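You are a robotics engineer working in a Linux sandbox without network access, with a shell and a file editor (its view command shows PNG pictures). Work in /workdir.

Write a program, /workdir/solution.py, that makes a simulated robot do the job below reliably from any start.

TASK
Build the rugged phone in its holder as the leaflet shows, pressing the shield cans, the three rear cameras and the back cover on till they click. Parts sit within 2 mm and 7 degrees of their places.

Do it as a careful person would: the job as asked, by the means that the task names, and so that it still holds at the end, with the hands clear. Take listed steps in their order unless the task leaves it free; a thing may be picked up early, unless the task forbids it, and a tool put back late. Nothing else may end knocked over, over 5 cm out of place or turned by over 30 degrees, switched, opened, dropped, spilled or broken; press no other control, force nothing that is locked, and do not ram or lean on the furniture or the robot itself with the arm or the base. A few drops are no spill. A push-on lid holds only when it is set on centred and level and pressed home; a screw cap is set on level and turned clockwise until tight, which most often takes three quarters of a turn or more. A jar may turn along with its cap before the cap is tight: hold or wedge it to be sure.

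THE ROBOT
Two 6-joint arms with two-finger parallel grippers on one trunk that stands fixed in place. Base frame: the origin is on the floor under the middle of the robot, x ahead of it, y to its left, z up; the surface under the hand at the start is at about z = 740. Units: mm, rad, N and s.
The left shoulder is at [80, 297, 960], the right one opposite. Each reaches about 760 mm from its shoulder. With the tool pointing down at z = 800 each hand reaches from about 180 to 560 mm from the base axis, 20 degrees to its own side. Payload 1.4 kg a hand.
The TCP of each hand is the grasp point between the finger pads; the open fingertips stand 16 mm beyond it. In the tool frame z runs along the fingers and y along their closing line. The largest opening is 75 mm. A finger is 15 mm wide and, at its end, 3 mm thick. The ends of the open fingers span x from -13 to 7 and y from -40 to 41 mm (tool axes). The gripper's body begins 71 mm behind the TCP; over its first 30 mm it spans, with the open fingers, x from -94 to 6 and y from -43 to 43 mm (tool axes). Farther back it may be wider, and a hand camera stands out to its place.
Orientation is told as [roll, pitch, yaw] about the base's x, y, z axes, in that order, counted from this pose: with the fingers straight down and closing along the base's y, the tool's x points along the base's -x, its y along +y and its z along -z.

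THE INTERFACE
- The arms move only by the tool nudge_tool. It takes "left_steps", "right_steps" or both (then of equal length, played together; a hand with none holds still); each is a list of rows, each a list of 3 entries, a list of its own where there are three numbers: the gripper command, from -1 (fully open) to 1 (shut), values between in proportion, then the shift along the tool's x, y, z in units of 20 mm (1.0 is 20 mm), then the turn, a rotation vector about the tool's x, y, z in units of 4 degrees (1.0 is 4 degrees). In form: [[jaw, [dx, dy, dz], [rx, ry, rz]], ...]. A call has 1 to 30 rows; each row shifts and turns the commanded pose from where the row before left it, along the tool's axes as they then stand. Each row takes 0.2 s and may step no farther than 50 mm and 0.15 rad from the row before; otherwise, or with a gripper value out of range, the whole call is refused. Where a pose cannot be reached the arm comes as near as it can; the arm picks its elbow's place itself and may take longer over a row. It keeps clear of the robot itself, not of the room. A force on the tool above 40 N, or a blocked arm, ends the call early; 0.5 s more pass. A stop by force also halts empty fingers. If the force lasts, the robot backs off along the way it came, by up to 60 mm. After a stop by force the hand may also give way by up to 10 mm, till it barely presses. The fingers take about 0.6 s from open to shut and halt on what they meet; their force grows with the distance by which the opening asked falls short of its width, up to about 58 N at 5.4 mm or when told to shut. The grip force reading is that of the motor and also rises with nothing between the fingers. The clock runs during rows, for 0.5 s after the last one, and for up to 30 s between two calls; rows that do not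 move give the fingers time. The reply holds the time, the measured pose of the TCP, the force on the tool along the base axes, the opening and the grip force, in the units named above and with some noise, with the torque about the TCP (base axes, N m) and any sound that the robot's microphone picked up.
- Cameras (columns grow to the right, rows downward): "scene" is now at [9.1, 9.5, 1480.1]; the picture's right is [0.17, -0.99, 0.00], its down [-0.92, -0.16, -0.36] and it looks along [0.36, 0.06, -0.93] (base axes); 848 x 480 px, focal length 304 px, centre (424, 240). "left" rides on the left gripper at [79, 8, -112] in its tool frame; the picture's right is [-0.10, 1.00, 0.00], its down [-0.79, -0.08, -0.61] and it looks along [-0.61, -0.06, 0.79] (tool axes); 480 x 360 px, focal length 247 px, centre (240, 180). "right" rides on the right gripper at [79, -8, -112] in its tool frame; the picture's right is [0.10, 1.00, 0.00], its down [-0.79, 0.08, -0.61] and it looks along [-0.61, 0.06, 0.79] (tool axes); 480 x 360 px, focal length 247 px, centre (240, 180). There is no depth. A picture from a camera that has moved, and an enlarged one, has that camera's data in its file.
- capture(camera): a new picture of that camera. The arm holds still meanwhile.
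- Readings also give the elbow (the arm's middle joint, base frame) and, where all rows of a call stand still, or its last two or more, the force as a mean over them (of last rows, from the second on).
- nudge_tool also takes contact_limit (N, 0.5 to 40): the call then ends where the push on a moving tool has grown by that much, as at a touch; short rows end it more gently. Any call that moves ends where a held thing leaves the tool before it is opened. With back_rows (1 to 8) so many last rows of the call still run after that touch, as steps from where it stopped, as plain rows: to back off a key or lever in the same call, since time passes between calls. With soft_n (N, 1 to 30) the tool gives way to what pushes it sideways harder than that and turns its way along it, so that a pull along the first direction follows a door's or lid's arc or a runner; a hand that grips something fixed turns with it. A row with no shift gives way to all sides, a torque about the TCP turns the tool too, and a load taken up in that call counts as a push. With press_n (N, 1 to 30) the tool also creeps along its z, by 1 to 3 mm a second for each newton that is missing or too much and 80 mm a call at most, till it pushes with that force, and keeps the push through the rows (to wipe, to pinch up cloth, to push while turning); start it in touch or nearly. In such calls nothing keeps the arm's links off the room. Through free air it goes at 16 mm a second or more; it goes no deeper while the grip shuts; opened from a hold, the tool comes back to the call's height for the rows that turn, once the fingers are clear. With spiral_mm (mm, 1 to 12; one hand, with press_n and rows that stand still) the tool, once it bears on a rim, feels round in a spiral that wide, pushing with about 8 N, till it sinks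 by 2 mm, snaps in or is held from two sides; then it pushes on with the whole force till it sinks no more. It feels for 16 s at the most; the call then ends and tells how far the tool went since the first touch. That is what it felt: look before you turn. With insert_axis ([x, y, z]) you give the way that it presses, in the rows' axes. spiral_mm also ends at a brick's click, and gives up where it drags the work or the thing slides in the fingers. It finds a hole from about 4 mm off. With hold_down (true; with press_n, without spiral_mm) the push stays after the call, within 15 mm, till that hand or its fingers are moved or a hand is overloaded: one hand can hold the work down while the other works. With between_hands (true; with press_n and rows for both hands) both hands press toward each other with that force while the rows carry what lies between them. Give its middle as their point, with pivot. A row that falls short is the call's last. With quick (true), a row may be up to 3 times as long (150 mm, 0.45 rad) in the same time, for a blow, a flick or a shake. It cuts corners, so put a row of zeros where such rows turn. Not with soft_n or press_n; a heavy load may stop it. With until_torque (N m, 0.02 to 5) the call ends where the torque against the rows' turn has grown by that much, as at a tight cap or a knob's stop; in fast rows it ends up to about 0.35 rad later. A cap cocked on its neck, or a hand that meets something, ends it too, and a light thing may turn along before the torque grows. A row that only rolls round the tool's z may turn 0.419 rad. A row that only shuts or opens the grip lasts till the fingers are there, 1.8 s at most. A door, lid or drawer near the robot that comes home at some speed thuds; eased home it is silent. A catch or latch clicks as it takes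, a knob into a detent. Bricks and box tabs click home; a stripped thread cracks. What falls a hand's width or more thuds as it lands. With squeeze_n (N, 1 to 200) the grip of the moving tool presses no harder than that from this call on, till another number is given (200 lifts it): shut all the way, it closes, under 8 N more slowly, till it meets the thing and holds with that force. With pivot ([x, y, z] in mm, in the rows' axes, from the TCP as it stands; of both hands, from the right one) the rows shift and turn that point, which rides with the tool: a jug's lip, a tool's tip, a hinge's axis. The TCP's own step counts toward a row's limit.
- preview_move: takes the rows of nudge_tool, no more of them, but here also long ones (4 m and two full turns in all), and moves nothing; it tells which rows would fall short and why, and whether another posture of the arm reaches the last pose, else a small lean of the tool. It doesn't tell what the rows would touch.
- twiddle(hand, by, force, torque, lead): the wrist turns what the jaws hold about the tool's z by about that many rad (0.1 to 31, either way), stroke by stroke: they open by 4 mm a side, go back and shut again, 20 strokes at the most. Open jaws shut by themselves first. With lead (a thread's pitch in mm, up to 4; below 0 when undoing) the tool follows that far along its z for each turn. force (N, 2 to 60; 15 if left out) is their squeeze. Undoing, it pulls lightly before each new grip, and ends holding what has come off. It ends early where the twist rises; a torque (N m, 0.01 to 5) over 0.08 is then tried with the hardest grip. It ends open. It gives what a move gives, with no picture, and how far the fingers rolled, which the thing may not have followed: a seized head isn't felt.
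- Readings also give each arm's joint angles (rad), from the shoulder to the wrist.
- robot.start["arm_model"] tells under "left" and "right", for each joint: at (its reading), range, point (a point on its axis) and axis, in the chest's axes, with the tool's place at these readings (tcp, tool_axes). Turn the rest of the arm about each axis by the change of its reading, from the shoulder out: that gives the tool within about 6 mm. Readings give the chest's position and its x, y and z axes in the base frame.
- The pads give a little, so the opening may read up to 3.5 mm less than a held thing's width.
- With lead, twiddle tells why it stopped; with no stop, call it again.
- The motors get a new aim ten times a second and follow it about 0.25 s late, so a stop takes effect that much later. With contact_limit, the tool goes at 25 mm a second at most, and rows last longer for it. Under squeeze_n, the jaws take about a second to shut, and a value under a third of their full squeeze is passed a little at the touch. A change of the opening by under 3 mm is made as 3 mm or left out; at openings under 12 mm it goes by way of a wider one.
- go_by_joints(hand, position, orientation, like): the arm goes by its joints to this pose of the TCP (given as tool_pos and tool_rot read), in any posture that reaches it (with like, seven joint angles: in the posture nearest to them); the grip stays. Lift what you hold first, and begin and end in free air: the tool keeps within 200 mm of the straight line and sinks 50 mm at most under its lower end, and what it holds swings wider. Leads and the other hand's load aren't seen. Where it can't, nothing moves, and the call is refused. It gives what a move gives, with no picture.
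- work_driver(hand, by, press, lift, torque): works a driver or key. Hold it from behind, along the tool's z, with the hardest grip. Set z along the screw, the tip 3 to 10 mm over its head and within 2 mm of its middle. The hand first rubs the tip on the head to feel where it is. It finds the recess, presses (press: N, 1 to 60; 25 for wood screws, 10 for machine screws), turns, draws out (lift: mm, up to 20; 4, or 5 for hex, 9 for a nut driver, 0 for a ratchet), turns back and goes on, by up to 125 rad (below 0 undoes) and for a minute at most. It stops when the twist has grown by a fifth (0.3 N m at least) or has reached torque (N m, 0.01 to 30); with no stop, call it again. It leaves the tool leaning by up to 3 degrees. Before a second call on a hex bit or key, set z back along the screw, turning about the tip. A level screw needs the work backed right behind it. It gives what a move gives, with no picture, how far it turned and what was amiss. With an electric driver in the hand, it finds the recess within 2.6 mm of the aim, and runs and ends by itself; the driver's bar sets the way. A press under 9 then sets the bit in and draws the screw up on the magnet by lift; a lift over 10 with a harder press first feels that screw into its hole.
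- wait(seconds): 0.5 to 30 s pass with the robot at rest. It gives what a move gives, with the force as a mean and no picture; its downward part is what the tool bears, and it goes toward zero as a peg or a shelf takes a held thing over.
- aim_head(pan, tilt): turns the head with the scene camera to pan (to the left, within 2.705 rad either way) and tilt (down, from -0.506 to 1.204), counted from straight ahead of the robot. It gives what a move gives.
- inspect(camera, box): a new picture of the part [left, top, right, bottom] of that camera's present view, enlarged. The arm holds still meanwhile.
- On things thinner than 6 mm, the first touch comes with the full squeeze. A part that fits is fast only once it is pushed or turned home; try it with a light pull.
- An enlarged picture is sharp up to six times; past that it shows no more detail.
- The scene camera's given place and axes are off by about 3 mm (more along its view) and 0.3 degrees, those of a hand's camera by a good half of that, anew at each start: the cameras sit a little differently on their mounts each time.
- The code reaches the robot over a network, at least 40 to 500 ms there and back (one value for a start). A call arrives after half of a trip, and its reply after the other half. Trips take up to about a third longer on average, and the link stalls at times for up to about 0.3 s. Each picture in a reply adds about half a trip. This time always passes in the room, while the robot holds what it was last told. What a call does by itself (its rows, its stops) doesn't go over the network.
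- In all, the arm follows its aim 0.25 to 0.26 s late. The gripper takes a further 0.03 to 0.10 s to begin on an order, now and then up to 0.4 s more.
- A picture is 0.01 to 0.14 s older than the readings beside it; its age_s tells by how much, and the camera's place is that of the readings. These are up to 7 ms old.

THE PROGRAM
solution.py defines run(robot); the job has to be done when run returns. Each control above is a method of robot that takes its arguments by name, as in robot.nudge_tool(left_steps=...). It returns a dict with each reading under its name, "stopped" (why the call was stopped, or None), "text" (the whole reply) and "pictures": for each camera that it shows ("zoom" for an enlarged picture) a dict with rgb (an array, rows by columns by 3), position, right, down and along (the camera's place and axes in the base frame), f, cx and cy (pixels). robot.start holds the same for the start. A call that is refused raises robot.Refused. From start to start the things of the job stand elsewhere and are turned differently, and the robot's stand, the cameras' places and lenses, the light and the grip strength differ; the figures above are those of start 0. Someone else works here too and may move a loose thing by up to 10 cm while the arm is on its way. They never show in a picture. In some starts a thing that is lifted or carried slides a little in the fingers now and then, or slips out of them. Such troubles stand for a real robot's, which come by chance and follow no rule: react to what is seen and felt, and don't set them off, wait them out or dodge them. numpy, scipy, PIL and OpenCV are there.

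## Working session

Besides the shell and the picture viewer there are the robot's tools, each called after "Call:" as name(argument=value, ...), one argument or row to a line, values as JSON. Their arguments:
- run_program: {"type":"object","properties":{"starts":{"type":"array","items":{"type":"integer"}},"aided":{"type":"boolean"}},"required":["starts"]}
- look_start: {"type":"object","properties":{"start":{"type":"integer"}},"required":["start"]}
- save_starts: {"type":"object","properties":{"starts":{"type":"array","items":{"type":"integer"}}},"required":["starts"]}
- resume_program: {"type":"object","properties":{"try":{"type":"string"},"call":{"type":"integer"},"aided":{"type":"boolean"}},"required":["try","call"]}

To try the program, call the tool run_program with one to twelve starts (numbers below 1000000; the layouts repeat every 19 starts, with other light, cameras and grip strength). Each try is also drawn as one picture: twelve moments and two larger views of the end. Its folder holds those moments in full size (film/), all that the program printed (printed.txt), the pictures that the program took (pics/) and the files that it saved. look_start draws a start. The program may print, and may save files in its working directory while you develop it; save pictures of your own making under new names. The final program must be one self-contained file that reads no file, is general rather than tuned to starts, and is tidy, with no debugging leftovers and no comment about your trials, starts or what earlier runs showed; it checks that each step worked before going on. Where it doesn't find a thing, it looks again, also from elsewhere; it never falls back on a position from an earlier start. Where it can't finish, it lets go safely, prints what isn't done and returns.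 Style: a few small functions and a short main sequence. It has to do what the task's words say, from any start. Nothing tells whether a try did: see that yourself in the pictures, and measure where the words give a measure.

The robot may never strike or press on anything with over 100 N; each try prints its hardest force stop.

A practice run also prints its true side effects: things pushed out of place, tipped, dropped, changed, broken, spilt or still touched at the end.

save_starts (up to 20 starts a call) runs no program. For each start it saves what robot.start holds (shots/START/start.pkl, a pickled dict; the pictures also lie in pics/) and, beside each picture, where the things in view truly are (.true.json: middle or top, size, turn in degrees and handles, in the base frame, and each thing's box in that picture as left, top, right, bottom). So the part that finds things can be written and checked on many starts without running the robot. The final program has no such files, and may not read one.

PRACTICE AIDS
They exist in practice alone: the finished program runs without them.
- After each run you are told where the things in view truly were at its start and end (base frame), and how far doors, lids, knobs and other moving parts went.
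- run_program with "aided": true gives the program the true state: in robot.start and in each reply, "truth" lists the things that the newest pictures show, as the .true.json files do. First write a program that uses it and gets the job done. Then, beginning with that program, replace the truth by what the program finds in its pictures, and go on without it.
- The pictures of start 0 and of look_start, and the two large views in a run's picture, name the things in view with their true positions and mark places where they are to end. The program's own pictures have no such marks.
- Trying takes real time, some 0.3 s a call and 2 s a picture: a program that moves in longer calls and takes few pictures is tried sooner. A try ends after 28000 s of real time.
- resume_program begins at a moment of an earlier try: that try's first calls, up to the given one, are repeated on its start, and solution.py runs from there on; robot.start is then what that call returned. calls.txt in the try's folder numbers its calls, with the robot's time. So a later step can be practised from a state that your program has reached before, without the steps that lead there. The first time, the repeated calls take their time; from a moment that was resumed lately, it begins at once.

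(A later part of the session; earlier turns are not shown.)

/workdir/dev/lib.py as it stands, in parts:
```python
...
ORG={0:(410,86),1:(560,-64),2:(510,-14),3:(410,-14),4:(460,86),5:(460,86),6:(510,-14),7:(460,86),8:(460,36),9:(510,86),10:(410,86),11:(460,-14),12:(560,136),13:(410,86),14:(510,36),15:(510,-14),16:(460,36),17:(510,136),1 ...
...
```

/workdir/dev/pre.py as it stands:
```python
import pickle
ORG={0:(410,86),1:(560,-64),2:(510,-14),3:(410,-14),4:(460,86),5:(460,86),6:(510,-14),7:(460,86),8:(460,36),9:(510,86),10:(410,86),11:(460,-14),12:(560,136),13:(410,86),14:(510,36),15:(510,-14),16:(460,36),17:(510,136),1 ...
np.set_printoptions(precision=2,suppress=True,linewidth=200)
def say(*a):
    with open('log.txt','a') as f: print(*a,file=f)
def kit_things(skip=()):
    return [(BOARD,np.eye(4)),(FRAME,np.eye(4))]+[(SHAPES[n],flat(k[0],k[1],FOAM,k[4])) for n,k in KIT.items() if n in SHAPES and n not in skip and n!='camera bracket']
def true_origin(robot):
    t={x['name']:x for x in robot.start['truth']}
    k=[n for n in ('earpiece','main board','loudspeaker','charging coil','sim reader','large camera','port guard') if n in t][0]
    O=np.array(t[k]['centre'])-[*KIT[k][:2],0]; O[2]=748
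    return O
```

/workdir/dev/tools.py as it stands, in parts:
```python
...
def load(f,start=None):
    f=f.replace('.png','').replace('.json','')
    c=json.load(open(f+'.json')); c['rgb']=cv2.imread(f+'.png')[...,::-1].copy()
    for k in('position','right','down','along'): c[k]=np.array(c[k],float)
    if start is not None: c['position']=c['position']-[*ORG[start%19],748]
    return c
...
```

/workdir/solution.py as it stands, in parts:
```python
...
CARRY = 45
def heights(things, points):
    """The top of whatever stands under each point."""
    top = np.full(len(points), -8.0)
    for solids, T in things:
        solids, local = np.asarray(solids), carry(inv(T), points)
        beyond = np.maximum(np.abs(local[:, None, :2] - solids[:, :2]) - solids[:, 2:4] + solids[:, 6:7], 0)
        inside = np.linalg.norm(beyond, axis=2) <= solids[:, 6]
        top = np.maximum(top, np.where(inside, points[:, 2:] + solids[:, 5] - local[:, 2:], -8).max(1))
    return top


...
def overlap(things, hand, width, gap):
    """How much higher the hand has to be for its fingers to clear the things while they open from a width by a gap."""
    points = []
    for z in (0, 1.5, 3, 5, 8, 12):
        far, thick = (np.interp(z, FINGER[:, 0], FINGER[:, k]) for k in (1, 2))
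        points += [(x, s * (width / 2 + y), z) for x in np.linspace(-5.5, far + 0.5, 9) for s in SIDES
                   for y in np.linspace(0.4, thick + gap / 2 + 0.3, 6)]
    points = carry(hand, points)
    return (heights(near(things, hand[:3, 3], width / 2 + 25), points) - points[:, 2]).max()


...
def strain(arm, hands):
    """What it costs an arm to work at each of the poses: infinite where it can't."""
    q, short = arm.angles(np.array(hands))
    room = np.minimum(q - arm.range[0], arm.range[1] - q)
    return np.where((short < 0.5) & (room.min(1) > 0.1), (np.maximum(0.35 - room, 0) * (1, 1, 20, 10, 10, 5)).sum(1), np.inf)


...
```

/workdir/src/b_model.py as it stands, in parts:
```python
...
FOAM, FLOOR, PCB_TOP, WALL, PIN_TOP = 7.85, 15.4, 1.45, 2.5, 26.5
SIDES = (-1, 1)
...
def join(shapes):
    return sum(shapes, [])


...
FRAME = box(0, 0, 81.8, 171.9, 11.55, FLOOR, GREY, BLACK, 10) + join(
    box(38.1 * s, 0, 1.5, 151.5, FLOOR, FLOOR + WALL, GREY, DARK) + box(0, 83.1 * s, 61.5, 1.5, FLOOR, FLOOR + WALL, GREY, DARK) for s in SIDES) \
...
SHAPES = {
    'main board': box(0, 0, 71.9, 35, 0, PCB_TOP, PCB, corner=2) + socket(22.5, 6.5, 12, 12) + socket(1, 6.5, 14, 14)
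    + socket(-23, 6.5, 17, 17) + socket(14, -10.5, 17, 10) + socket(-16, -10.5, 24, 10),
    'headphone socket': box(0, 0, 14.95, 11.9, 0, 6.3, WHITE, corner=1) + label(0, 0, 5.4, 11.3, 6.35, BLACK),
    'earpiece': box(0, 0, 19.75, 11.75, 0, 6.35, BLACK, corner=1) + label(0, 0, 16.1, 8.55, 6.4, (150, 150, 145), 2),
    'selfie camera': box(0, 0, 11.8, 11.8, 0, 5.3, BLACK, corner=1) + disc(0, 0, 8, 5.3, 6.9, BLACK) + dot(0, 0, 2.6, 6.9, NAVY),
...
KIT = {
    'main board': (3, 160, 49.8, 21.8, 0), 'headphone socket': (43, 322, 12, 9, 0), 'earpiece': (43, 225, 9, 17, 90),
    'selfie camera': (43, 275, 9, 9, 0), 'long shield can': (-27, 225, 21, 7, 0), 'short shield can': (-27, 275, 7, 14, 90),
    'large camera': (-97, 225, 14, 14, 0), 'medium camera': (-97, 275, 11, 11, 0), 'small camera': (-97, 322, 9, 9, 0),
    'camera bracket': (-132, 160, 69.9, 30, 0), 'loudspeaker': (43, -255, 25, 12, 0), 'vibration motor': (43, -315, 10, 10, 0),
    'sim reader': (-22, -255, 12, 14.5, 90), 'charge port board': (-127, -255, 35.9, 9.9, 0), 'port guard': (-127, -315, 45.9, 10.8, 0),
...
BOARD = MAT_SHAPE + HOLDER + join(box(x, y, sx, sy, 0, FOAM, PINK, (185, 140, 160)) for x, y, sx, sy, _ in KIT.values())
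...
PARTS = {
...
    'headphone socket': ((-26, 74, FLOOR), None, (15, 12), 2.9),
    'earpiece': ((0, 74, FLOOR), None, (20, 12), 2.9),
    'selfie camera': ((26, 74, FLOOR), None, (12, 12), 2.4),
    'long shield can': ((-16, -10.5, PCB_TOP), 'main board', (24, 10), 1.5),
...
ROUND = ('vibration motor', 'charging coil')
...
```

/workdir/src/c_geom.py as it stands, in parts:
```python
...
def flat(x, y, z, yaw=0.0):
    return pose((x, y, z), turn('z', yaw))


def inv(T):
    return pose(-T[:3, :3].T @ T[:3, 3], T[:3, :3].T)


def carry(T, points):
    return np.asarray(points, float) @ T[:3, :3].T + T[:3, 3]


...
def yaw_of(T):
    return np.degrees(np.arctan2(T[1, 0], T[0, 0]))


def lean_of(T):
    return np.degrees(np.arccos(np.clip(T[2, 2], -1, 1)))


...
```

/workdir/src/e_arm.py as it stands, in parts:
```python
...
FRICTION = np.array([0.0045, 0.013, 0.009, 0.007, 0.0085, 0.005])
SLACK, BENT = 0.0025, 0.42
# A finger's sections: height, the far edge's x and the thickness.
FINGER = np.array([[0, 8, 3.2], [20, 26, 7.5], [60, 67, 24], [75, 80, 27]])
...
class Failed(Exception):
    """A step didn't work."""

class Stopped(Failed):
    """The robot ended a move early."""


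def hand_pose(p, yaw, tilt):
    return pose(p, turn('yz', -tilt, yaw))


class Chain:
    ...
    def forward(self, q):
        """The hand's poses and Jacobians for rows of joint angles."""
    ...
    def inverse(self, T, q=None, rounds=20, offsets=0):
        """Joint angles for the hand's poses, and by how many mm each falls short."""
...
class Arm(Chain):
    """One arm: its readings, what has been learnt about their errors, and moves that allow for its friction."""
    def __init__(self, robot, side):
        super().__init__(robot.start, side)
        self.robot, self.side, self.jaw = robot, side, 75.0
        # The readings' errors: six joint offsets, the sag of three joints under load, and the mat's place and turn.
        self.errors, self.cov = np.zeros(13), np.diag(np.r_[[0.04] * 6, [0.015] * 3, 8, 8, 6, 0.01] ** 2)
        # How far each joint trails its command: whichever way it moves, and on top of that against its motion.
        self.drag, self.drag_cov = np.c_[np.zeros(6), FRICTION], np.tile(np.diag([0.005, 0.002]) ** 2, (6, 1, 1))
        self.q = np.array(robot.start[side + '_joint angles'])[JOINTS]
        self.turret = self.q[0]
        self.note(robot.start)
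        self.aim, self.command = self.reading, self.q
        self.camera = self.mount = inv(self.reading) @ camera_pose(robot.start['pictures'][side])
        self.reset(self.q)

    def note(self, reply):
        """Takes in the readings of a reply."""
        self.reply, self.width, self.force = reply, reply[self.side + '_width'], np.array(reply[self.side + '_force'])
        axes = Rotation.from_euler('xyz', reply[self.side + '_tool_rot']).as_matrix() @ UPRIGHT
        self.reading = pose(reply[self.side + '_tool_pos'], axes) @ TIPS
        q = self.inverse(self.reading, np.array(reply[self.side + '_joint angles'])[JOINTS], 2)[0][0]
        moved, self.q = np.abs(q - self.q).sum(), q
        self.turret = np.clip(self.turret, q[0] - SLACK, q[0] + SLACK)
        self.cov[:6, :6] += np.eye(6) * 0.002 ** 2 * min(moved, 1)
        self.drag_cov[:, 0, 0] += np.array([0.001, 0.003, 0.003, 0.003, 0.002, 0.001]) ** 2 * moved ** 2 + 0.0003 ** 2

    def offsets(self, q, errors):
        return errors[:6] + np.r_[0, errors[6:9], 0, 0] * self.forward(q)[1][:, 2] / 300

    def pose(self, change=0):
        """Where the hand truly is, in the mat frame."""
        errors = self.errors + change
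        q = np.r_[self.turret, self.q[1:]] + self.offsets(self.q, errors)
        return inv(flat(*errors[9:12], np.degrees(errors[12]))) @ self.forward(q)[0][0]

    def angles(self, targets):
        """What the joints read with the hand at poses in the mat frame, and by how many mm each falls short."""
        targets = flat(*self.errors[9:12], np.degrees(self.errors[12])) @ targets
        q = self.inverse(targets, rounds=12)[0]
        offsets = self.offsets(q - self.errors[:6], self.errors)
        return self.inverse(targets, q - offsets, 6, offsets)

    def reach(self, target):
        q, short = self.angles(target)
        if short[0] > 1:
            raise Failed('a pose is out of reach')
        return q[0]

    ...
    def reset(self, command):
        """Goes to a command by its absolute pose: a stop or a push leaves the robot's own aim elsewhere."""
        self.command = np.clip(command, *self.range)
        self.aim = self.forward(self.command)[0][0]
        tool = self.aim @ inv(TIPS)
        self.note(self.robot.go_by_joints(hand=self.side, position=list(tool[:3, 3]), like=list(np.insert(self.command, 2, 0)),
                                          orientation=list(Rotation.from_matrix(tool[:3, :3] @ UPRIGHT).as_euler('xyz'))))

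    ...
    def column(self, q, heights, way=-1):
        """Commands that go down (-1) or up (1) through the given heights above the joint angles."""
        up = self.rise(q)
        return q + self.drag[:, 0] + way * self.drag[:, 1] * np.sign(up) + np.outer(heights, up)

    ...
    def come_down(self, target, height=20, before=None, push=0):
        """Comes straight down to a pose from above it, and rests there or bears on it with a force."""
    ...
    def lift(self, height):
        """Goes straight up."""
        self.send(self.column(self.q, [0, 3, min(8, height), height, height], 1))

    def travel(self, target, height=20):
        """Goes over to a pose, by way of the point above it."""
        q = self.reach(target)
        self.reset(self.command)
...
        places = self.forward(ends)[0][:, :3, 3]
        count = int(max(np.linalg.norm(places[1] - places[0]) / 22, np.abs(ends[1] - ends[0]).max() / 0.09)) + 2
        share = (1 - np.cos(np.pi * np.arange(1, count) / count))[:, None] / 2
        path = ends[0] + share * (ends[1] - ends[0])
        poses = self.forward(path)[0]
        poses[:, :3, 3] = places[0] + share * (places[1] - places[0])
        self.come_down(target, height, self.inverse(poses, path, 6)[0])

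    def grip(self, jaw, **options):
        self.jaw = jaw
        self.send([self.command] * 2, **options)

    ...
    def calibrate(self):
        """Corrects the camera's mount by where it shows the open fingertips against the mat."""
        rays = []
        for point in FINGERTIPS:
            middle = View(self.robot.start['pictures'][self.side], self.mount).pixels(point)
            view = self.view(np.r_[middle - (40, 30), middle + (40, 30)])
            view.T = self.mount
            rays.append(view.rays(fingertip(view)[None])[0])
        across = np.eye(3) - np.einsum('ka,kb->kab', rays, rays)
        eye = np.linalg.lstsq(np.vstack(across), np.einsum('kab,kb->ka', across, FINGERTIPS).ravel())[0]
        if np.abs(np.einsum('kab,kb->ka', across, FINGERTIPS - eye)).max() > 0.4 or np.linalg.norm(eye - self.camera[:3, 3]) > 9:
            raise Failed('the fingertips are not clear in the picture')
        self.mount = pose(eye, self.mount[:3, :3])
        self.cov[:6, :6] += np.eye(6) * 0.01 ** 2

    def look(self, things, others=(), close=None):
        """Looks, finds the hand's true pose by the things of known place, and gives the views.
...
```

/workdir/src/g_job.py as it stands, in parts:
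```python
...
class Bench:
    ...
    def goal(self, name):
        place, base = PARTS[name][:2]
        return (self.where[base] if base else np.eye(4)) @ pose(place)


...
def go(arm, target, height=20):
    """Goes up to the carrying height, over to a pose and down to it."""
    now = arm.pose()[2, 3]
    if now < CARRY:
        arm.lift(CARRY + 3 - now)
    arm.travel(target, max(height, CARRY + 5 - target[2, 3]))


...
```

```bash
cd /workdir && python3 - <<'E'
s=open('src/e_arm.py').read()
s=s.replace('''class Stopped(Failed):
    """The robot ended a move early."""
''','''class Stopped(Failed):
    """The robot ended a move early."""


class Lost(Failed):
    """A part isn't where it was."""
''')
s=s.replace('''        self.robot, self.side, self.jaw = robot, side, 75.0
''','''        self.robot, self.side, self.jaw = robot, side, 75.0
        self.parked, self.calibrated, self.snapped, self.held = False, False, False, None
''')
s=s.replace('''        self.reading = pose(reply[''','''        self.snapped |= 'snap' in reply['text'] or 'click' in reply['text']
        self.reading = pose(reply[''')
s=s.replace('''    def pose(self, change=0):
        """Where the hand truly is, in the mat frame."""
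        errors = self.errors + change
        q = np.r_[self.turret, self.q[1:]] + self.offsets(self.q, errors)
        return inv(flat(*errors[9:12], np.degrees(errors[12]))) @ self.forward(q)[0][0]
''','''    def pose(self, change=0):
        """Where the hand truly is, in the mat frame."""
        errors = self.errors + change
        return inv(flat(*errors[9:])) @ self.forward(np.r_[self.turret, self.q[1:]] + self.offsets(self.q, errors))[0][0]
''')
s=s.replace("flat(*self.errors[9:12], np.degrees(self.errors[12])) @ targets","flat(*self.errors[9:]) @ targets").replace("8, 8, 6, 0.01] ** 2","8, 8, 6, 0.6] ** 2")
old=s[s.index('    def travel(self'):s.index('    def grip(self')]
new='''    def go(self, target, level=CARRY):
        """Goes up to a level, over to a pose and down to it."""
        q, height, self.parked = self.reach(target), max(20, level - target[2, 3]), False
        if self.pose()[2, 3] < level - 3:
            self.lift(level - self.pose()[2, 3])
        self.reset(self.command)
        ends = np.array([self.command, self.column(q, [height])[0]])
        places = self.forward(ends)[0][:, :3, 3]
        count = int(max(np.linalg.norm(places[1] - places[0]) / 22, np.abs(ends[1] - ends[0]).max() / 0.09)) + 2
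        share = (1 - np.cos(np.pi * np.arange(1, count) / count))[:, None] / 2
        path = ends[0] + share * (ends[1] - ends[0])
        poses = self.forward(path)[0]
        poses[:, :3, 3] = places[0] + share * (places[1] - places[0])
        self.come_down(target, height, self.inverse(poses, path, 6)[0])

    def park(self):
        if not self.parked:
            self.go(inv(flat(*self.errors[9:])) @ hand_pose((250, 400 if self.side == 'left' else -400, 950), 0, 0))
        self.parked = True

'''
s=s.replace(old,new)
s=s.replace("SLACK, BENT = 0.0025, 0.42","SLACK, BENT, CARRY = 0.0025, 0.42, 48")
s=s.replace("        self.cov[:6, :6] += np.eye(6) * 0.01 ** 2\n","        self.cov[:6, :6] += np.eye(6) * 0.01 ** 2\n        self.calibrated = True\n")
s=s.replace("self.mount = pose(eye, self.mount[:3, :3])","self.mount = pose(eye, self.mount[:3, :3])")
open('src/e_arm.py','w').write(s)
E
cat > src/f_plan.py <<'E'


# ---------------------------------------------------------------- planning

TILTS = np.arange(0, 41, 5)
GAPS = (22, 12, 8, 5, 3.5)
SPOTS = np.array([(x, y, 0.0) for x in range(-200, 81, 20) for y in range(-320, 321, 20)])


def above(T, height):
    return pose((0, 0, height)) @ T


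def extent(name):
    """A part's size along x and y, and its height."""
    solids = np.asarray(SHAPES[name])
    return np.r_[2 * (np.abs(solids[:, :2]) + solids[:, 2:4]).max(0), solids[:, 5].max()]


def patch(size, step):
    """Points all over a rectangle round the origin."""
    return np.array([(x, y, 0) for x in np.linspace(-size[0] / 2, size[0] / 2, int(size[0] / step) + 2)
                     for y in np.linspace(-size[1] / 2, size[1] / 2, int(size[1] / step) + 2)])


def heights(things, points):
    """The top of whatever stands under each point."""
    top = np.full(len(points), -8.0)
    for solids, T in things:
        local = carry(inv(T), points)
        solids = np.asarray(solids)
        solids = solids[((solids[:, :2] + solids[:, 2:4] > local[:, :2].min(0)) & (solids[:, :2] - solids[:, 2:4] < local[:, :2].max(0))).all(1)]
        beyond = np.maximum(np.abs(local[:, None, :2] - solids[:, :2]) - solids[:, 2:4] + solids[:, 6:7], 0)
        inside = np.linalg.norm(beyond, axis=2) <= solids[:, 6]
        top = np.maximum(top, np.where(inside, points[:, 2:] + solids[:, 5] - local[:, 2:], -8).max(1, initial=-8))
    return top


def bare(things, points):
    return np.abs(heights(things, points)).max() < 0.5


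def overlap(things, hand, width, gap):
    """How much higher the hand has to be for its fingers to clear the things while they open from a width by a gap."""
    points = []
    for z in (0, 1.5, 3, 5, 8, 12):
        far, thick = (np.interp(z, FINGER[:, 0], FINGER[:, k]) for k in (1, 2))
        points += [(x, s * (width / 2 + y), z) for x in np.linspace(-5.5, far + 0.5, 9) for s in SIDES
                   for y in np.linspace(0.4, thick + gap / 2 + 0.3, 7)]
    points = carry(hand, points)
    return (heights(things, points) - points[:, 2]).max()


def strain(arm, hands):
    """What it costs an arm to work at each of the poses: infinite where it can't."""
    q, short = arm.angles(np.array(hands))
    room = np.minimum(q - arm.range[0], arm.range[1] - q)
    return np.where((short < 0.5) & (room.min(1) > 0.1), (np.maximum(0.35 - room, 0) * (1, 1, 20, 10, 10, 5)).sum(1), np.inf)


class Grip:
    """A way to hold a part: the arm, the hand's pose in the part's frame, the part's width there, and its cost."""

    def __init__(self, arm, name, yaw, tilt):
        _, _, widths, low = PARTS[name]
        self.arm, self.name, self.yaw, self.tilt, self.width = arm, name, yaw, tilt, widths[int(yaw % 180 == 0)]
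        slope = np.radians(tilt)
        ahead = 5 * np.cos(slope) - np.interp(tilt, (0, 10, 20, 35), (6.5, 5, 3.5, 2))
        self.hand = flat(0, 0, low, yaw) @ hand_pose((ahead, 0, 5 * np.sin(slope)), 0, tilt)
        self.cost, self.gaps = ((tilt - 7) / 14) ** 2, [GAPS[0], GAPS[1]]

    def make_room(self, ends, things):
        """Chooses how far to open at the source (0) and the goal (1), and holds higher where the fingers need it."""
        raised = 0
        for end, T in ends.items():
            options = [(max(overlap(things, T @ self.hand, self.width, gap) - (-0.3, 1.1)[end], 0), gap) for gap in GAPS[end:]]
            lift, self.gaps[end] = min(options, key=lambda option: 6 * option[0] + (15, 6)[end] / option[1])
            raised, self.cost = max(raised, lift), self.cost + (15, 6)[end] / self.gaps[end] - 0.5
        self.hand, self.cost = above(self.hand, raised), self.cost + 6 * raised if raised < 1.2 else np.inf


def good_grips(arms, name, ends, things):
    """The best grips for a part at its source (0), its goal (1) or both."""
    options, chosen = [], []
    for arm in arms:
        grips = [Grip(arm, name, yaw, tilt) for yaw in range(0, 360, 15 if name in ROUND else 90) for tilt in TILTS]
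        grips = [grip for grip in grips if grip.width]
        for grip, cost in zip(grips, sum(strain(arm, [T @ grip.hand for grip in grips]) for T in ends.values())):
            grip.cost += cost
            options += [grip] * bool(cost < np.inf)
    for grip in sorted(options, key=lambda grip: grip.cost):
        if len(chosen) >= 3 and grip.cost > chosen[2].cost:
            break
        grip.make_room(ends, things)
        chosen = sorted(chosen + [grip] * bool(grip.cost < np.inf), key=lambda grip: grip.cost)
    return chosen[:3]


def stopover(arms, name, source, goal, things):
    """The cost, first grip and free place on the mat for taking a part to its goal in two legs."""
    size = extent(name)[:2] + 24
    spots = sorted(SPOTS[::2], key=lambda spot: np.linalg.norm(spot - source[:3, 3]) + np.linalg.norm(spot - goal[:3, 3]))
    spots = [spot for spot in spots if bare(things, spot + patch([size.min()] * 2, 7))][:24]
    places = [T for spot in spots for yaw in range(0, 360, 15) for T in [flat(*spot, yaw)] if bare(things, carry(T, patch(size, 7)))]
    legs = [good_grips(arms, name, ends, things) for ends in ({0: source}, {1: goal})]
    if not (places and all(legs)):
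        return np.inf, None, None
    first, second = (np.array([grip.cost + strain(grip.arm, [T @ grip.hand for T in places]) for grip in leg]) for leg in legs)
    costs = first + second.min(0)
    grip, place = np.unravel_index(costs.argmin(), costs.shape)
    return costs.min(), legs[0][grip], places[place]


def plan(arms, name, source, goal, things):
    """The grip for a part and where to put it: at its goal, or at a stopover where no one grip does well at both ends."""
    best = [(grip.cost, grip, goal) for grip in good_grips(arms, name, {0: source, 1: goal}, things)] or [(np.inf, None, None)]
    if best[0][0] > 6:
        cost, grip, place = stopover(arms, name, source, goal, things)
        best.append((cost + 3, grip, place))
    cost, grip, place = min(best, key=lambda option: option[0])
    if cost == np.inf:
        raise Failed('no grip suits the ' + name)
    return grip, place


def best_hand(arms, point, spot, tilts=TILTS):
    """The arm and the hand's pose that best bring a spot of the hand's frame to a point."""
    hands = [hand_pose(point, yaw, tilt) @ pose(np.negative(spot)) for yaw in range(0, 360, 15) for tilt in tilts]
    costs = [strain(arm, hands) + [((lean_of(hand) - 8) / 9) ** 2 + (yaw_of(hand) / 150) ** 2 for hand in hands] for arm in arms]
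    if np.min(costs) == np.inf:
        raise Failed('a place is out of reach')
    arm, hand = np.unravel_index(np.argmin(costs), np.shape(costs))
    return arms[arm], hands[hand]
E
cat > dev/t17.py <<'E'
exec(open('/workdir/dev/lib.py').read())
BR={0:(-194,197,-20),1:(-154,355,93),2:(-156,341,157),3:(-171,247,78),4:(-81,145,175),5:(-22,338,-64),6:(-215,200,-35),7:(-178,342,118),8:(-161,260,-106),9:(-172,184,122),10:(-201,140,-126),11:(-170,285,-139),12:(-19,315,120),13:(-190,258,178),14:(-46,177,73),15:(-161,295,136),16:(-176,339,47),17:(-179,203,135),18:(-182,219,-129)}
class Fake:
    def __init__(s,n): s.start=pickle.load(open('/workdir/shots/%d/start.pkl'%n,'rb'))
    def go_by_joints(s,**k): return s.start
def fake_arms(n):
    r=Fake(n); arms=[Arm(r,'left'),Arm(r,'right')]
    for a in arms: a.errors[9:12]=[*ORG[n],748]
    return arms
if __name__=='__main__':
  for n in map(int,sys.argv[1:]):
    arms=fake_arms(n); where={k:flat(x,y,FOAM,yaw) for k,(x,y,_,_,yaw) in KIT.items()}
    where['camera bracket']=flat(*BR[n][:2],3*(n in(4,9))+6*(n==14),BR[n][2]+90); where['back cover']=flat(-150,0,0,37*n)
    out=[]; t=time.time()
    for name in PARTS:
        place,base=PARTS[name][:2]; goal=(where[base] if base else np.eye(4))@pose(place)
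        things=[(BOARD,np.eye(4)),(FRAME,np.eye(4))]+[(SHAPES[k],T) for k,T in where.items() if k!=name]
        txt=name[:9]+':'
        for leg in range(3):
            try: g,to=plan(arms,name,where[name],goal,things)
            except Failed as e: txt+='FAIL'; where[name]=goal; break
            txt+='%s%d/%d c%.1f g%g,%g'%(g.arm.side[0],g.yaw,g.tilt,g.cost,*g.gaps); where[name]=to
            if to is goal: break
            txt+=' VIA(%d,%d,%d) '%(*to[:2,3],yaw_of(to))
        out.append(txt)
    print(n,round(time.time()-t),' | '.join(out))
E
mv src/g_job.py dev/g_old.py; python3 dev/t17.py 0 1 12 14 17
```

```text
0 5 main boar:l0/5 c0.2 g22,12 | headphone:l270/5 c0.6 g22,12 | earpiece:l270/5 c0.5 g22,8 | selfie ca:l270/5 c0.2 g22,12 | long shie:l0/5 c0.2 g22,12 | short shi:l0/5 c0.2 g22,12 | large cam:l0/5 c0.2 g22,12 | medium ca:l0/0 c0.4 g22,12 | small cam:l0/0 c0.4 g22,12 | camera br:l0/0 c1.8 g22,12 | loudspeak:r90/5 c0.2 g22,12 | vibration:r0/5 c0.2 g22,12 | sim reade:r0/10 c0.2 g22,12 | charge po:r90/5 c0.2 g22,12 | port guar:r0/5 c0.2 g22,12 | far anten:r90/25 c1.8 g22,12 | near ante:r90/5 c0.2 g22,12 | battery:r90/10 c0.4 g22,12 | charging :l0/5 c0.2 g22,12 | back cove:l270/5 c0.2 g22,12
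1 11 main boar:l0/30 c4.0 g22,12 | headphone:l0/20 c1.0 g22,12 VIA(0,200,0) l270/30 c2.9 g22,12 | earpiece:l270/40 c7.1 g22,8 | selfie ca:l0/35 c7.4 g22,3.5 | long shie:l0/30 c3.8 g22,12 | short shi:l180/5 c0.2 g22,12 VIA(-60,140,59) r0/30 c2.9 g22,12 | large cam:l0/25 c3.2 g22,12 | medium ca:l0/30 c3.2 g22,12 | small cam:l0/35 c4.9 g22,5 | camera br:l180/5 c0.2 g22,12 VIA(-160,240,59) r0/30 c2.9 g22,12 | loudspeak:r0/20 c1.7 g22,5 | vibration:r0/20 c1.0 g22,12 | sim reade:r0/20 c1.3 g22,12 | charge po:r90/20 c1.0 g22,12 | port guar:r0/15 c0.5 g22,12 | far anten:r0/30 c9.3 g22,3.5 | near ante:r90/10 c0.4 g22,12 | battery:r90/30 c3.4 g22,12 | charging :r0/20 c1.0 g22,12 | back cove:l270/10 c0.2 g22,12 VIA(-140,20,0) r90/35 c4.2 g22,12
12 9 main boar:l0/10 c0.3 g22,12 | headphone:l0/25 c1.8 g22,12 VIA(0,200,0) l270/5 c0.2 g22,12 | earpiece:l270/20 c1.3 g22,8 | selfie ca:l0/20 c3.6 g22,3.5 | long shie:l0/10 c0.2 g22,12 | short shi:l0/15 c0.7 g22,12 | large cam:l0/5 c0.2 g22,12 | medium ca:l0/15 c0.5 g22,12 | small cam:l0/15 c1.2 g22,5 | camera br:l180/10 c0.2 g22,12 VIA(-160,240,105) l0/10 c0.5 g22,12 | loudspeak:r0/40 c5.7 g22,12 | vibration:r15/40 c5.7 g22,12 | sim reade:r0/10 c0.2 g22,12 VIA(-60,-180,0) l0/25 c1.8 g22,12 | charge po:l270/35 c4.2 g22,12 | port guar:l270/40 c5.7 g22,12 | far anten:r0/10 c0.2 g22,12 VIA(-60,-180,-45) l0/20 c4.8 g22,3.5 | near ante:r0/5 c0.2 g22,12 VIA(-120,-120,0) l270/10 c0.2 g22,12 | battery:r90/40 c8.8 g22,12 VIA(-140,-100,-90) l90/0 c2.7 g12,12 | charging :l0/15 c0.5 g22,12 | back cove:l270/20 c1.6 g22,12
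14 6 main boar:l0/10 c0.2 g22,12 | headphone:l270/5 c0.2 g22,12 | earpiece:l270/10 c0.5 g22,8 | selfie ca:l270/10 c0.2 g22,12 | long shie:l0/5 c0.2 g22,12 | short shi:l0/15 c0.7 g22,12 | large cam:l0/5 c0.2 g22,12 | medium ca:l270/5 c0.5 g22,8 | small cam:l270/15 c1.0 g22,8 | camera br:l180/5 c0.2 g22,12 VIA(-140,260,89) l0/10 c0.2 g22,12 | loudspeak:r90/10 c0.2 g22,12 | vibration:r15/15 c0.5 g22,12 | sim reade:r0/20 c1.3 g22,12 | charge po:r90/15 c0.5 g22,12 | port guar:r0/15 c0.5 g22,12 | far anten:r0/5 c0.2 g22,12 VIA(-40,-120,75) l270/25 c2.1 g22,12 | near ante:r90/15 c0.5 g22,12 | battery:r90/30 c2.9 g22,12 | charging :l270/20 c1.0 g22,12 | back cove:l270/15 c1.7 g22,12
17 6 main boar:l0/5 c0.2 g22,12 | headphone:l270/5 c1.0 g22,12 | earpiece:l270/10 c0.5 g22,8 | selfie ca:l90/5 c0.2 g22,12 | long shie:l0/5 c0.2 g22,12 | short shi:l0/5 c0.2 g22,12 | large cam:l0/5 c0.2 g22,12 | medium ca:l0/0 c0.4 g22,12 | small cam:l0/5 c0.5 g22,12 | camera br:l180/10 c0.2 g22,12 VIA(-160,240,105) l0/5 c0.2 g22,12 | loudspeak:r0/30 c2.9 g22,12 | vibration:r15/30 c2.9 g22,12 | sim reade:r0/40 c5.7 g22,12 | charge po:l270/15 c0.5 g22,12 | port guar:l270/30 c2.9 g22,12 | far anten:r0/5 c0.2 g22,12 VIA(-60,-140,0) l270/5 c0.2 g22,12 | near ante:r90/35 c4.2 g22,12 | battery:l270/35 c4.2 g22,12 | charging :l0/5 c0.2 g22,12 | back cove:l90/5 c1.1 g22,12
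```

```bash
cd /workdir && ls -la . src dev && wc -l src/* dev/g_old.py dev/hooks.py dev/pre.py && cat src/a_head.py src/b_model.py
```

```text
.:
total 88
drwxr-xr-x  9 agent agent  4096 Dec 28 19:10 .
drwxr-xr-x 22 root  root   4096 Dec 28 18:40 ..
drwxr-xr-x  2 agent agent  4096 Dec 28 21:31 dev
drwxr-xr-x  2 agent agent  4096 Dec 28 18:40 pics
drwxr-xr-x 42 agent agent  4096 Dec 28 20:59 runs
drwxr-xr-x 21 agent agent  4096 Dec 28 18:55 shots
-rw-r--r--  1 agent agent 49943 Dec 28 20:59 solution.py
drwxr-xr-x  2 agent agent  4096 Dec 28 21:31 src
drwxr-xr-x  3 agent agent  4096 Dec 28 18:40 start0
drwxr-xr-x  2 agent agent  4096 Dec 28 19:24 v

dev:
total 418908
drwxr-xr-x 2 agent agent      4096 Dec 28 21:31 .
drwxr-xr-x 9 agent agent      4096 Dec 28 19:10 ..
-rw-r--r-- 1 agent agent      6069 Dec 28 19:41 P.json
-rw-r--r-- 1 agent agent 219379284 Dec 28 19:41 ba.pkl
-rw-r--r-- 1 agent agent      4893 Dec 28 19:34 ba.py
-rw-r--r-- 1 agent agent      1802 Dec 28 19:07 base.py
-rw-r--r-- 1 agent agent       399 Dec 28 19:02 e1.py
-rw-r--r-- 1 agent agent       786 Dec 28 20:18 e10.py
-rw-r--r-- 1 agent agent       864 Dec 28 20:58 e11.py
-rw-r--r-- 1 agent agent       829 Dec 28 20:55 e12.py
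-rw-r--r-- 1 agent agent       658 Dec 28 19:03 e2.py
-rw-r--r-- 1 agent agent       666 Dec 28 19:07 e3.py
-rw-r--r-- 1 agent agent      1690 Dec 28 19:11 e4.py
-rw-r--r-- 1 agent agent      1543 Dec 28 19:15 e5.py
-rw-r--r-- 1 agent agent      1708 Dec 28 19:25 e6.py
-rw-r--r-- 1 agent agent      2242 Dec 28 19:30 e7.py
-rw-r--r-- 1 agent agent      2377 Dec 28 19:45 e8.py
-rw-r--r-- 1 agent agent      2467 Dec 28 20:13 e9.py
-rw-r--r-- 1 agent agent  67748575 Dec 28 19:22 fr10.pkl
-rw-r--r-- 1 agent agent  67739126 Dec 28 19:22 fr3.pkl
-rw-r--r-- 1 agent agent      5066 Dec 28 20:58 g_old.py
-rw-r--r-- 1 agent agent      6698 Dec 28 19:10 groups.pkl
-rw-r--r-- 1 agent agent      1304 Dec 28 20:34 hooks.py
-rw-r--r-- 1 agent agent      2050 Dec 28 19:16 kin.py
-rw-r--r-- 1 agent agent      2528 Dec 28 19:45 lib.py
-rw-r--r-- 1 agent agent  39517401 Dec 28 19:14 log10.pkl
-rw-r--r-- 1 agent agent  34315348 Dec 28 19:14 log3.pkl
-rwxr-xr-x 1 agent agent        92 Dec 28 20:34 mk.sh
-rw-r--r-- 1 agent agent      9127 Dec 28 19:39 model_t.py
-rw-r--r-- 1 agent agent       560 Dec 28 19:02 mont.py
-rw-r--r-- 1 agent agent       839 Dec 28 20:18 pre.py
-rw-r--r-- 1 agent agent      2089 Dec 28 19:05 reach.py
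-rw-r--r-- 1 agent agent      1052 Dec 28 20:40 show.py
-rw-r--r-- 1 agent agent      1048 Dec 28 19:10 t1.py
-rw-r--r-- 1 agent agent       697 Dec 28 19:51 t10.py
-rw-r--r-- 1 agent agent       868 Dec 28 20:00 t11.py
-rw-r--r-- 1 agent agent      1185 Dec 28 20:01 t12.py
-rw-r--r-- 1 agent agent       855 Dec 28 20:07 t13.py
-rw-r--r-- 1 agent agent       581 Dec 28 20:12 t14.py
-rw-r--r-- 1 agent agent      2439 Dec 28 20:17 t15.py
-rw-r--r-- 1 agent agent       751 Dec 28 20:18 t16.py
-rw-r--r-- 1 agent agent      1612 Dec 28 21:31 t17.py
-rw-r--r-- 1 agent agent       451 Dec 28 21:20 t18.py
-rw-r--r-- 1 agent agent       431 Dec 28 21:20 t19.py
-rw-r--r-- 1 agent agent       887 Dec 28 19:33 t2.py
-rw-r--r-- 1 agent agent       432 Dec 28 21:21 t20.py
-rw-r--r-- 1 agent agent       446 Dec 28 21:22 t21.py
-rw-r--r-- 1 agent agent       507 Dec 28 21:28 t22.py
-rw-r--r-- 1 agent agent      2095 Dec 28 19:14 t3.py
-rw-r--r-- 1 agent agent       574 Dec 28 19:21 t4.py
-rw-r--r-- 1 agent agent      2035 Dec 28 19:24 t5.py
-rw-r--r-- 1 agent agent      1528 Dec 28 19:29 t6.py
-rw-r--r-- 1 agent agent       896 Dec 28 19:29 t7.py
-rw-r--r-- 1 agent agent       606 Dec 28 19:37 t8.py
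-rw-r--r-- 1 agent agent       614 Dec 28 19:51 t9.py
-rw-r--r-- 1 agent agent     11362 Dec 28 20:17 tips.pkl
-rw-r--r-- 1 agent agent      1619 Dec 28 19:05 tools.py

src:
total 68
drwxr-xr-x 2 agent agent  4096 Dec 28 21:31 .
drwxr-xr-x 9 agent agent  4096 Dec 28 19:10 ..
-rw-r--r-- 1 agent agent    76 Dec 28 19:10 a_head.py
-rw-r--r-- 1 agent agent  9276 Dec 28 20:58 b_model.py
-rw-r--r-- 1 agent agent   960 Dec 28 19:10 c_geom.py
-rw-r--r-- 1 agent agent 14411 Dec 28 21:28 d_vision.py
-rw-r--r-- 1 agent agent 15062 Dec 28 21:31 e_arm.py
-rw-r--r-- 1 agent agent  6666 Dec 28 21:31 f_plan.py
    4 src/a_head.py
  141 src/b_model.py
   44 src/c_geom.py
  265 src/d_vision.py
  282 src/e_arm.py
  133 src/f_plan.py
  125 dev/g_old.py
   20 dev/hooks.py
   12 dev/pre.py
 1026 total
import cv2
import numpy as np
from scipy.spatial.transform import Rotation


# ---------------------------------------------------------------- shapes
# Lengths are in mm. The "mat frame" has its origin on the mat under the phone's middle, x across the phone and
# y toward its camera end. A shape is a list of upright solids, turned as the part lies in the phone.

MAT, TABLE, PINK, NAVY = (85, 145, 200), (165, 160, 150), (230, 175, 185), (40, 50, 110)
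WHITE, SILVER, STEEL, GREY = (232, 228, 212), (205, 203, 200), (120, 145, 170), (135, 135, 137)
DARK, BLACK, ORANGE, BROWN = (70, 70, 70), (50, 50, 50), (228, 128, 48), (150, 75, 30)
PCB, GREEN, RED, BLUE, GOLD = (42, 72, 145), (35, 115, 55), (235, 95, 85), (65, 100, 195), (205, 165, 75)
FOAM, FLOOR, PCB_TOP, WALL, PIN_TOP = 7.85, 15.4, 1.45, 2.5, 26.5
SIDES = (-1, 1)


def box(x, y, sx, sy, z0, z1, top, side=None, corner=0.0):
    """One solid: middle, half sizes, heights, corner radius, colour of its top and of its sides."""
    return [[x, y, sx / 2, sy / 2, z0, z1, corner, *top, *(side or np.multiply(top, 0.75))]]


def disc(x, y, d, z0, z1, top, side=None):
    return box(x, y, d, d, z0, z1, top, side, d / 2)


def label(x, y, sx, sy, z, colour, corner=0.0):
    return box(x, y, sx, sy, z - 0.3, z + 0.05, colour, colour, corner)


def dot(x, y, d, z, colour):
    return label(x, y, d, d, z, colour, d / 2)


def join(shapes):
    return sum(shapes, [])


def fence(x, y, sx, sy, z0, z1, thick, colour, side):
    """Four walls round an opening of sx by sy."""
    return join(box(x + s * (sx + thick) / 2, y, thick, sy + 2 * thick, z0, z1, colour, side)
                + box(x, y + s * (sy + thick) / 2, sx, thick, z0, z1, colour, side) for s in SIDES)


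def pocket(x, y, sx, sy, floor=ORANGE, wall=BROWN):
    return label(x, y, sx + 0.5, sy + 0.5, FLOOR, floor) + fence(x, y, sx + 0.5, sy + 0.5, FLOOR, FLOOR + 1.5, 1.1, GREY, wall) \
        + fence(x, y, sx + 2.7, sy + 2.7, FLOOR, FLOOR + WALL, 0.4, GREY, GREY)


def socket(x, y, sx, sy):
    top = PCB_TOP + WALL
    return label(x, y, sx + 0.8, sy + 0.8, PCB_TOP, BLACK) + fence(x, y, sx + 0.8, sy + 0.8, PCB_TOP, top - 1.15, 0.9, SILVER, BLACK) \
        + fence(x, y, sx + 2.6, sy + 2.6, top - 1.2, top, 0.35, SILVER, SILVER) + fence(x, y, sx + 3.3, sy + 3.3, PCB_TOP, top, 0.03, SILVER, PCB)


def lens(size, ring):
    return box(0, 0, size - 0.15, size - 0.15, 0, 5.7, SILVER, STEEL, 1) + label(0, 0, size - 1.45, size - 1.45, 6.45, BLACK) \
        + disc(0, 0, size - 2.3, 6.5, 8.35, ring) + dot(0, 0, size - 4.55, 8.35, BLACK) + dot(0, 0, size * 0.29, 8.4, NAVY)


def can(size, columns, colour, side):
    return box(0, 0, size - 0.2, 9.8, 0, 3.7, colour, side, 1) \
        + join(dot(4 * k - 2 * columns + 2, 2 * s, 0.95, 3.95, DARK) for k in range(columns) for s in SIDES)


def window(x0, x1, x, size):
    """The strip of the bracket's plate from x0 to x1, with a square window at x."""
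    return join(box((a + b) / 2, 0, b - a, 35, 4.3, 5.5, BLACK) for a, b in ((x0, x - size / 2), (x + size / 2, x1))) \
        + join(box(x, (a + b) / 2, size, b - a, 4.3, 5.5, BLACK) for a, b in ((-17.5, 6.5 - size / 2), (6.5 + size / 2, 17.5)))


MAT_SHAPE = box(-62.2, 0, 328.6, 698.8, -8, 0, MAT, (150, 130, 90), 5)
GRID_X, GRID_Y = np.arange(-197, 84, 20.0), np.arange(-330, 331, 20.0)
HOLDER = box(0, 0, 108, 198, 0, 11.55, WHITE, (170, 175, 170), 7) + join(
    box(45.25 * a, 78.4 * b, 6.1, 30, 11.55, 14.8, WHITE) + box(26.8 * a, 90.3 * b, 30.9, 6.1, 11.55, 14.8, WHITE) for a in SIDES for b in SIDES)
FRAME = box(0, 0, 81.8, 171.9, 11.55, FLOOR, GREY, BLACK, 10) + join(
    box(38.1 * s, 0, 1.5, 151.5, FLOOR, FLOOR + WALL, GREY, DARK) + box(0, 83.1 * s, 61.5, 1.5, FLOOR, FLOOR + WALL, GREY, DARK) for s in SIDES) \
    + pocket(26, 74, 12, 12) + pocket(0, 74, 20, 12) + pocket(-26, 74, 15, 12) + pocket(26.25, -56.5, 17.5, 15) + pocket(-21, -56.5, 28, 15) \
    + pocket(32.6, 14, 5, 20) + pocket(-32.6, -34, 5, 20) + pocket(0, -10, 54, 70, DARK, BLACK) + dot(5, -56.5, 13.5, FLOOR + 1.45, ORANGE) \
    + join(disc(x, y, 2.9, FLOOR, 25.4, GOLD, (150, 105, 30)) for x, y in ((30, 36.5), (-32.5, 36.5), (32.5, -34), (-32.5, 14), (17, -72), (-12, -72)))
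ANTENNA = box(0, 0, 4.95, 20, 0, 6.15, GREEN, corner=1) + join(label(0, 4.72 * k, 3.1, 3.1, 6.2, (240, 210, 110)) for k in (-1.5, -0.5, 0.5, 1.5))
SHAPES = {
    'main board': box(0, 0, 71.9, 35, 0, PCB_TOP, PCB, corner=2) + socket(22.5, 6.5, 12, 12) + socket(1, 6.5, 14, 14)
    + socket(-23, 6.5, 17, 17) + socket(14, -10.5, 17, 10) + socket(-16, -10.5, 24, 10),
    'headphone socket': box(0, 0, 14.95, 11.9, 0, 6.3, WHITE, corner=1) + label(0, 0, 5.4, 11.3, 6.35, BLACK),
    'earpiece': box(0, 0, 19.75, 11.75, 0, 6.35, BLACK, corner=1) + label(0, 0, 16.1, 8.55, 6.4, (150, 150, 145), 2),
    'selfie camera': box(0, 0, 11.8, 11.8, 0, 5.3, BLACK, corner=1) + disc(0, 0, 8, 5.3, 6.9, BLACK) + dot(0, 0, 2.6, 6.9, NAVY),
    'long shield can': can(24, 5, SILVER, STEEL),
    'short shield can': can(17, 3, GOLD, (115, 115, 70)),
    'large camera': lens(17, BLACK),
    'medium camera': lens(14, BLUE),
    'small camera': lens(12, (200, 55, 45)),
    'camera bracket': window(-36, -10, -23, 18) + window(-10, 12, 1, 15) + window(12, 36, 22.5, 13),
    'loudspeaker': box(0, 0, 27.75, 14.7, 0, 6.8, BLACK, corner=1) + label(0, 0, 22.55, 10.6, 6.85, (150, 150, 145), 2.5),
    'vibration motor': disc(0, 0, 12.9, 0, 6, (170, 170, 165), STEEL) + dot(0, 0, 9.1, 6.55, BLUE),
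    'sim reader': box(0, 0, 17.25, 14.65, 0, 5.8, SILVER, STEEL, 1) + label(0, 0, 14.75, 6.05, 5.9, (85, 80, 65)),
    'charge port board': box(0, 0, 46, 14, 0, PCB_TOP, PCB, corner=1) + box(0.1, -3.3, 8.6, 7.6, PCB_TOP, 4.35, (185, 180, 172), GREY, 1),
    'port guard': box(0, 0, 50, 14.1, 3.9, 5.45, WHITE, corner=1.5) + join(box(21.7 * s, 0, 1.5, 11.7, 0, 3.9, WHITE) for s in SIDES)
    + dot(17, 2.1, 3.9, 5.45, GREY) + dot(-12, 2.1, 3.9, 5.45, GREY),
    'far antenna strip': ANTENNA,
    'near antenna strip': ANTENNA,
    'battery': box(0, 0, 53.9, 70.1, 0, 7, (215, 212, 212), (160, 170, 185), 2) + label(0, 30.45, 52.3, 7.65, 7, RED)
    + box(0, 36.6, 12, 3.8, 0.8, 4.3, (205, 125, 50)),
    'charging coil': box(0, 0, 72, 56, 0, 1.4, DARK, corner=2.5) + disc(0, 0, 41.6, 1.4, 4.4, (190, 120, 70), (110, 60, 30)) + dot(0, 0, 16.6, 4.4, DARK),
    'back cover': box(0, 0, 82, 172, 0, 14.5, (225, 115, 60), (160, 70, 30), 9) + box(0, 54.2, 68.4, 24, 14.5, 15.6, BLACK, corner=4)
    + box(0, -3, 25.5, 70, 14.5, 23.5, BLACK, corner=4),
}
# The kit's foam blocks: middle, size, and the turn in degrees of the part that belongs on each.
KIT = {
    'main board': (3, 160, 49.8, 21.8, 0), 'headphone socket': (43, 322, 12, 9, 0), 'earpiece': (43, 225, 9, 17, 90),
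    'selfie camera': (43, 275, 9, 9, 0), 'long shield can': (-27, 225, 21, 7, 0), 'short shield can': (-27, 275, 7, 14, 90),
    'large camera': (-97, 225, 14, 14, 0), 'medium camera': (-97, 275, 11, 11, 0), 'small camera': (-97, 322, 9, 9, 0),
    'camera bracket': (-132, 160, 69.9, 30, 0), 'loudspeaker': (43, -255, 25, 12, 0), 'vibration motor': (43, -315, 10, 10, 0),
    'sim reader': (-22, -255, 12, 14.5, 90), 'charge port board': (-127, -255, 35.9, 9.9, 0), 'port guard': (-127, -315, 45.9, 10.8, 0),
    'far antenna strip': (-12, -315, 4.9, 17, 0), 'near antenna strip': (-57, -315, 4.9, 17, 0),
    'battery': (13, -170, 39.9, 54, 0), 'charging coil': (-122, -170, 53.9, 40, 0),
}
BOARD = MAT_SHAPE + HOLDER + join(box(x, y, sx, sy, 0, FOAM, PINK, (185, 140, 160)) for x, y, sx, sy, _ in KIT.values())
# The parts in the leaflet's order: the place in the phone, the part that it is measured from, the width to grip
# across x and across y (0: not that way), and how far above its underside the fingers end.
PARTS = {
    'main board': ((0, 47.5, 17.5), None, (0, 35), -0.4),
    'headphone socket': ((-26, 74, FLOOR), None, (15, 12), 2.9),
    'earpiece': ((0, 74, FLOOR), None, (20, 12), 2.9),
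    'selfie camera': ((26, 74, FLOOR), None, (12, 12), 2.4),
    'long shield can': ((-16, -10.5, PCB_TOP), 'main board', (24, 10), 1.5),
    'short shield can': ((14, -10.5, PCB_TOP), 'main board', (17, 10), 1.5),
    'large camera': ((-23, 6.5, PCB_TOP), 'main board', (17, 17), 2.6),
    'medium camera': ((1, 6.5, PCB_TOP), 'main board', (14, 14), 2.6),
    'small camera': ((22.5, 6.5, PCB_TOP), 'main board', (12, 12), 2.6),
    'camera bracket': ((0, 47.5, 17.4 + PCB_TOP), None, (0, 35), 2.2),
    'loudspeaker': ((-21, -56.5, FLOOR), None, (28, 15), 3.2),
    'vibration motor': ((5, -56.5, FLOOR), None, (13, 13), 2.8),
    'sim reader': ((26.25, -56.5, FLOOR), None, (17.5, 15), 2.7),
    'charge port board': ((0, -74.1, 17.4), None, (46, 14), -0.6),
    'port guard': ((0, -74.1, 17.4 + PCB_TOP), None, (50, 14), 2.4),
    'far antenna strip': ((32.6, 14, FLOOR), None, (5, 20), 2.9),
    'near antenna strip': ((-32.6, -34, FLOOR), None, (5, 20), 2.9),
    'battery': ((0, -10, FLOOR), None, (54, 0), 2.8),
    'charging coil': ((0, -10, FLOOR + 7), None, (41.6, 41.6), 1.9),
    'back cover': ((0, 0, FLOOR), None, (25.5, 0), 16),
}
ROUND = ('vibration motor', 'charging coil')
ON_PINS = ('main board', 'camera bracket', 'charge port board', 'port guard', 'charging coil')
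CLICKS = ('long shield can', 'short shield can', 'large camera', 'medium camera', 'small camera', 'back cover')
```

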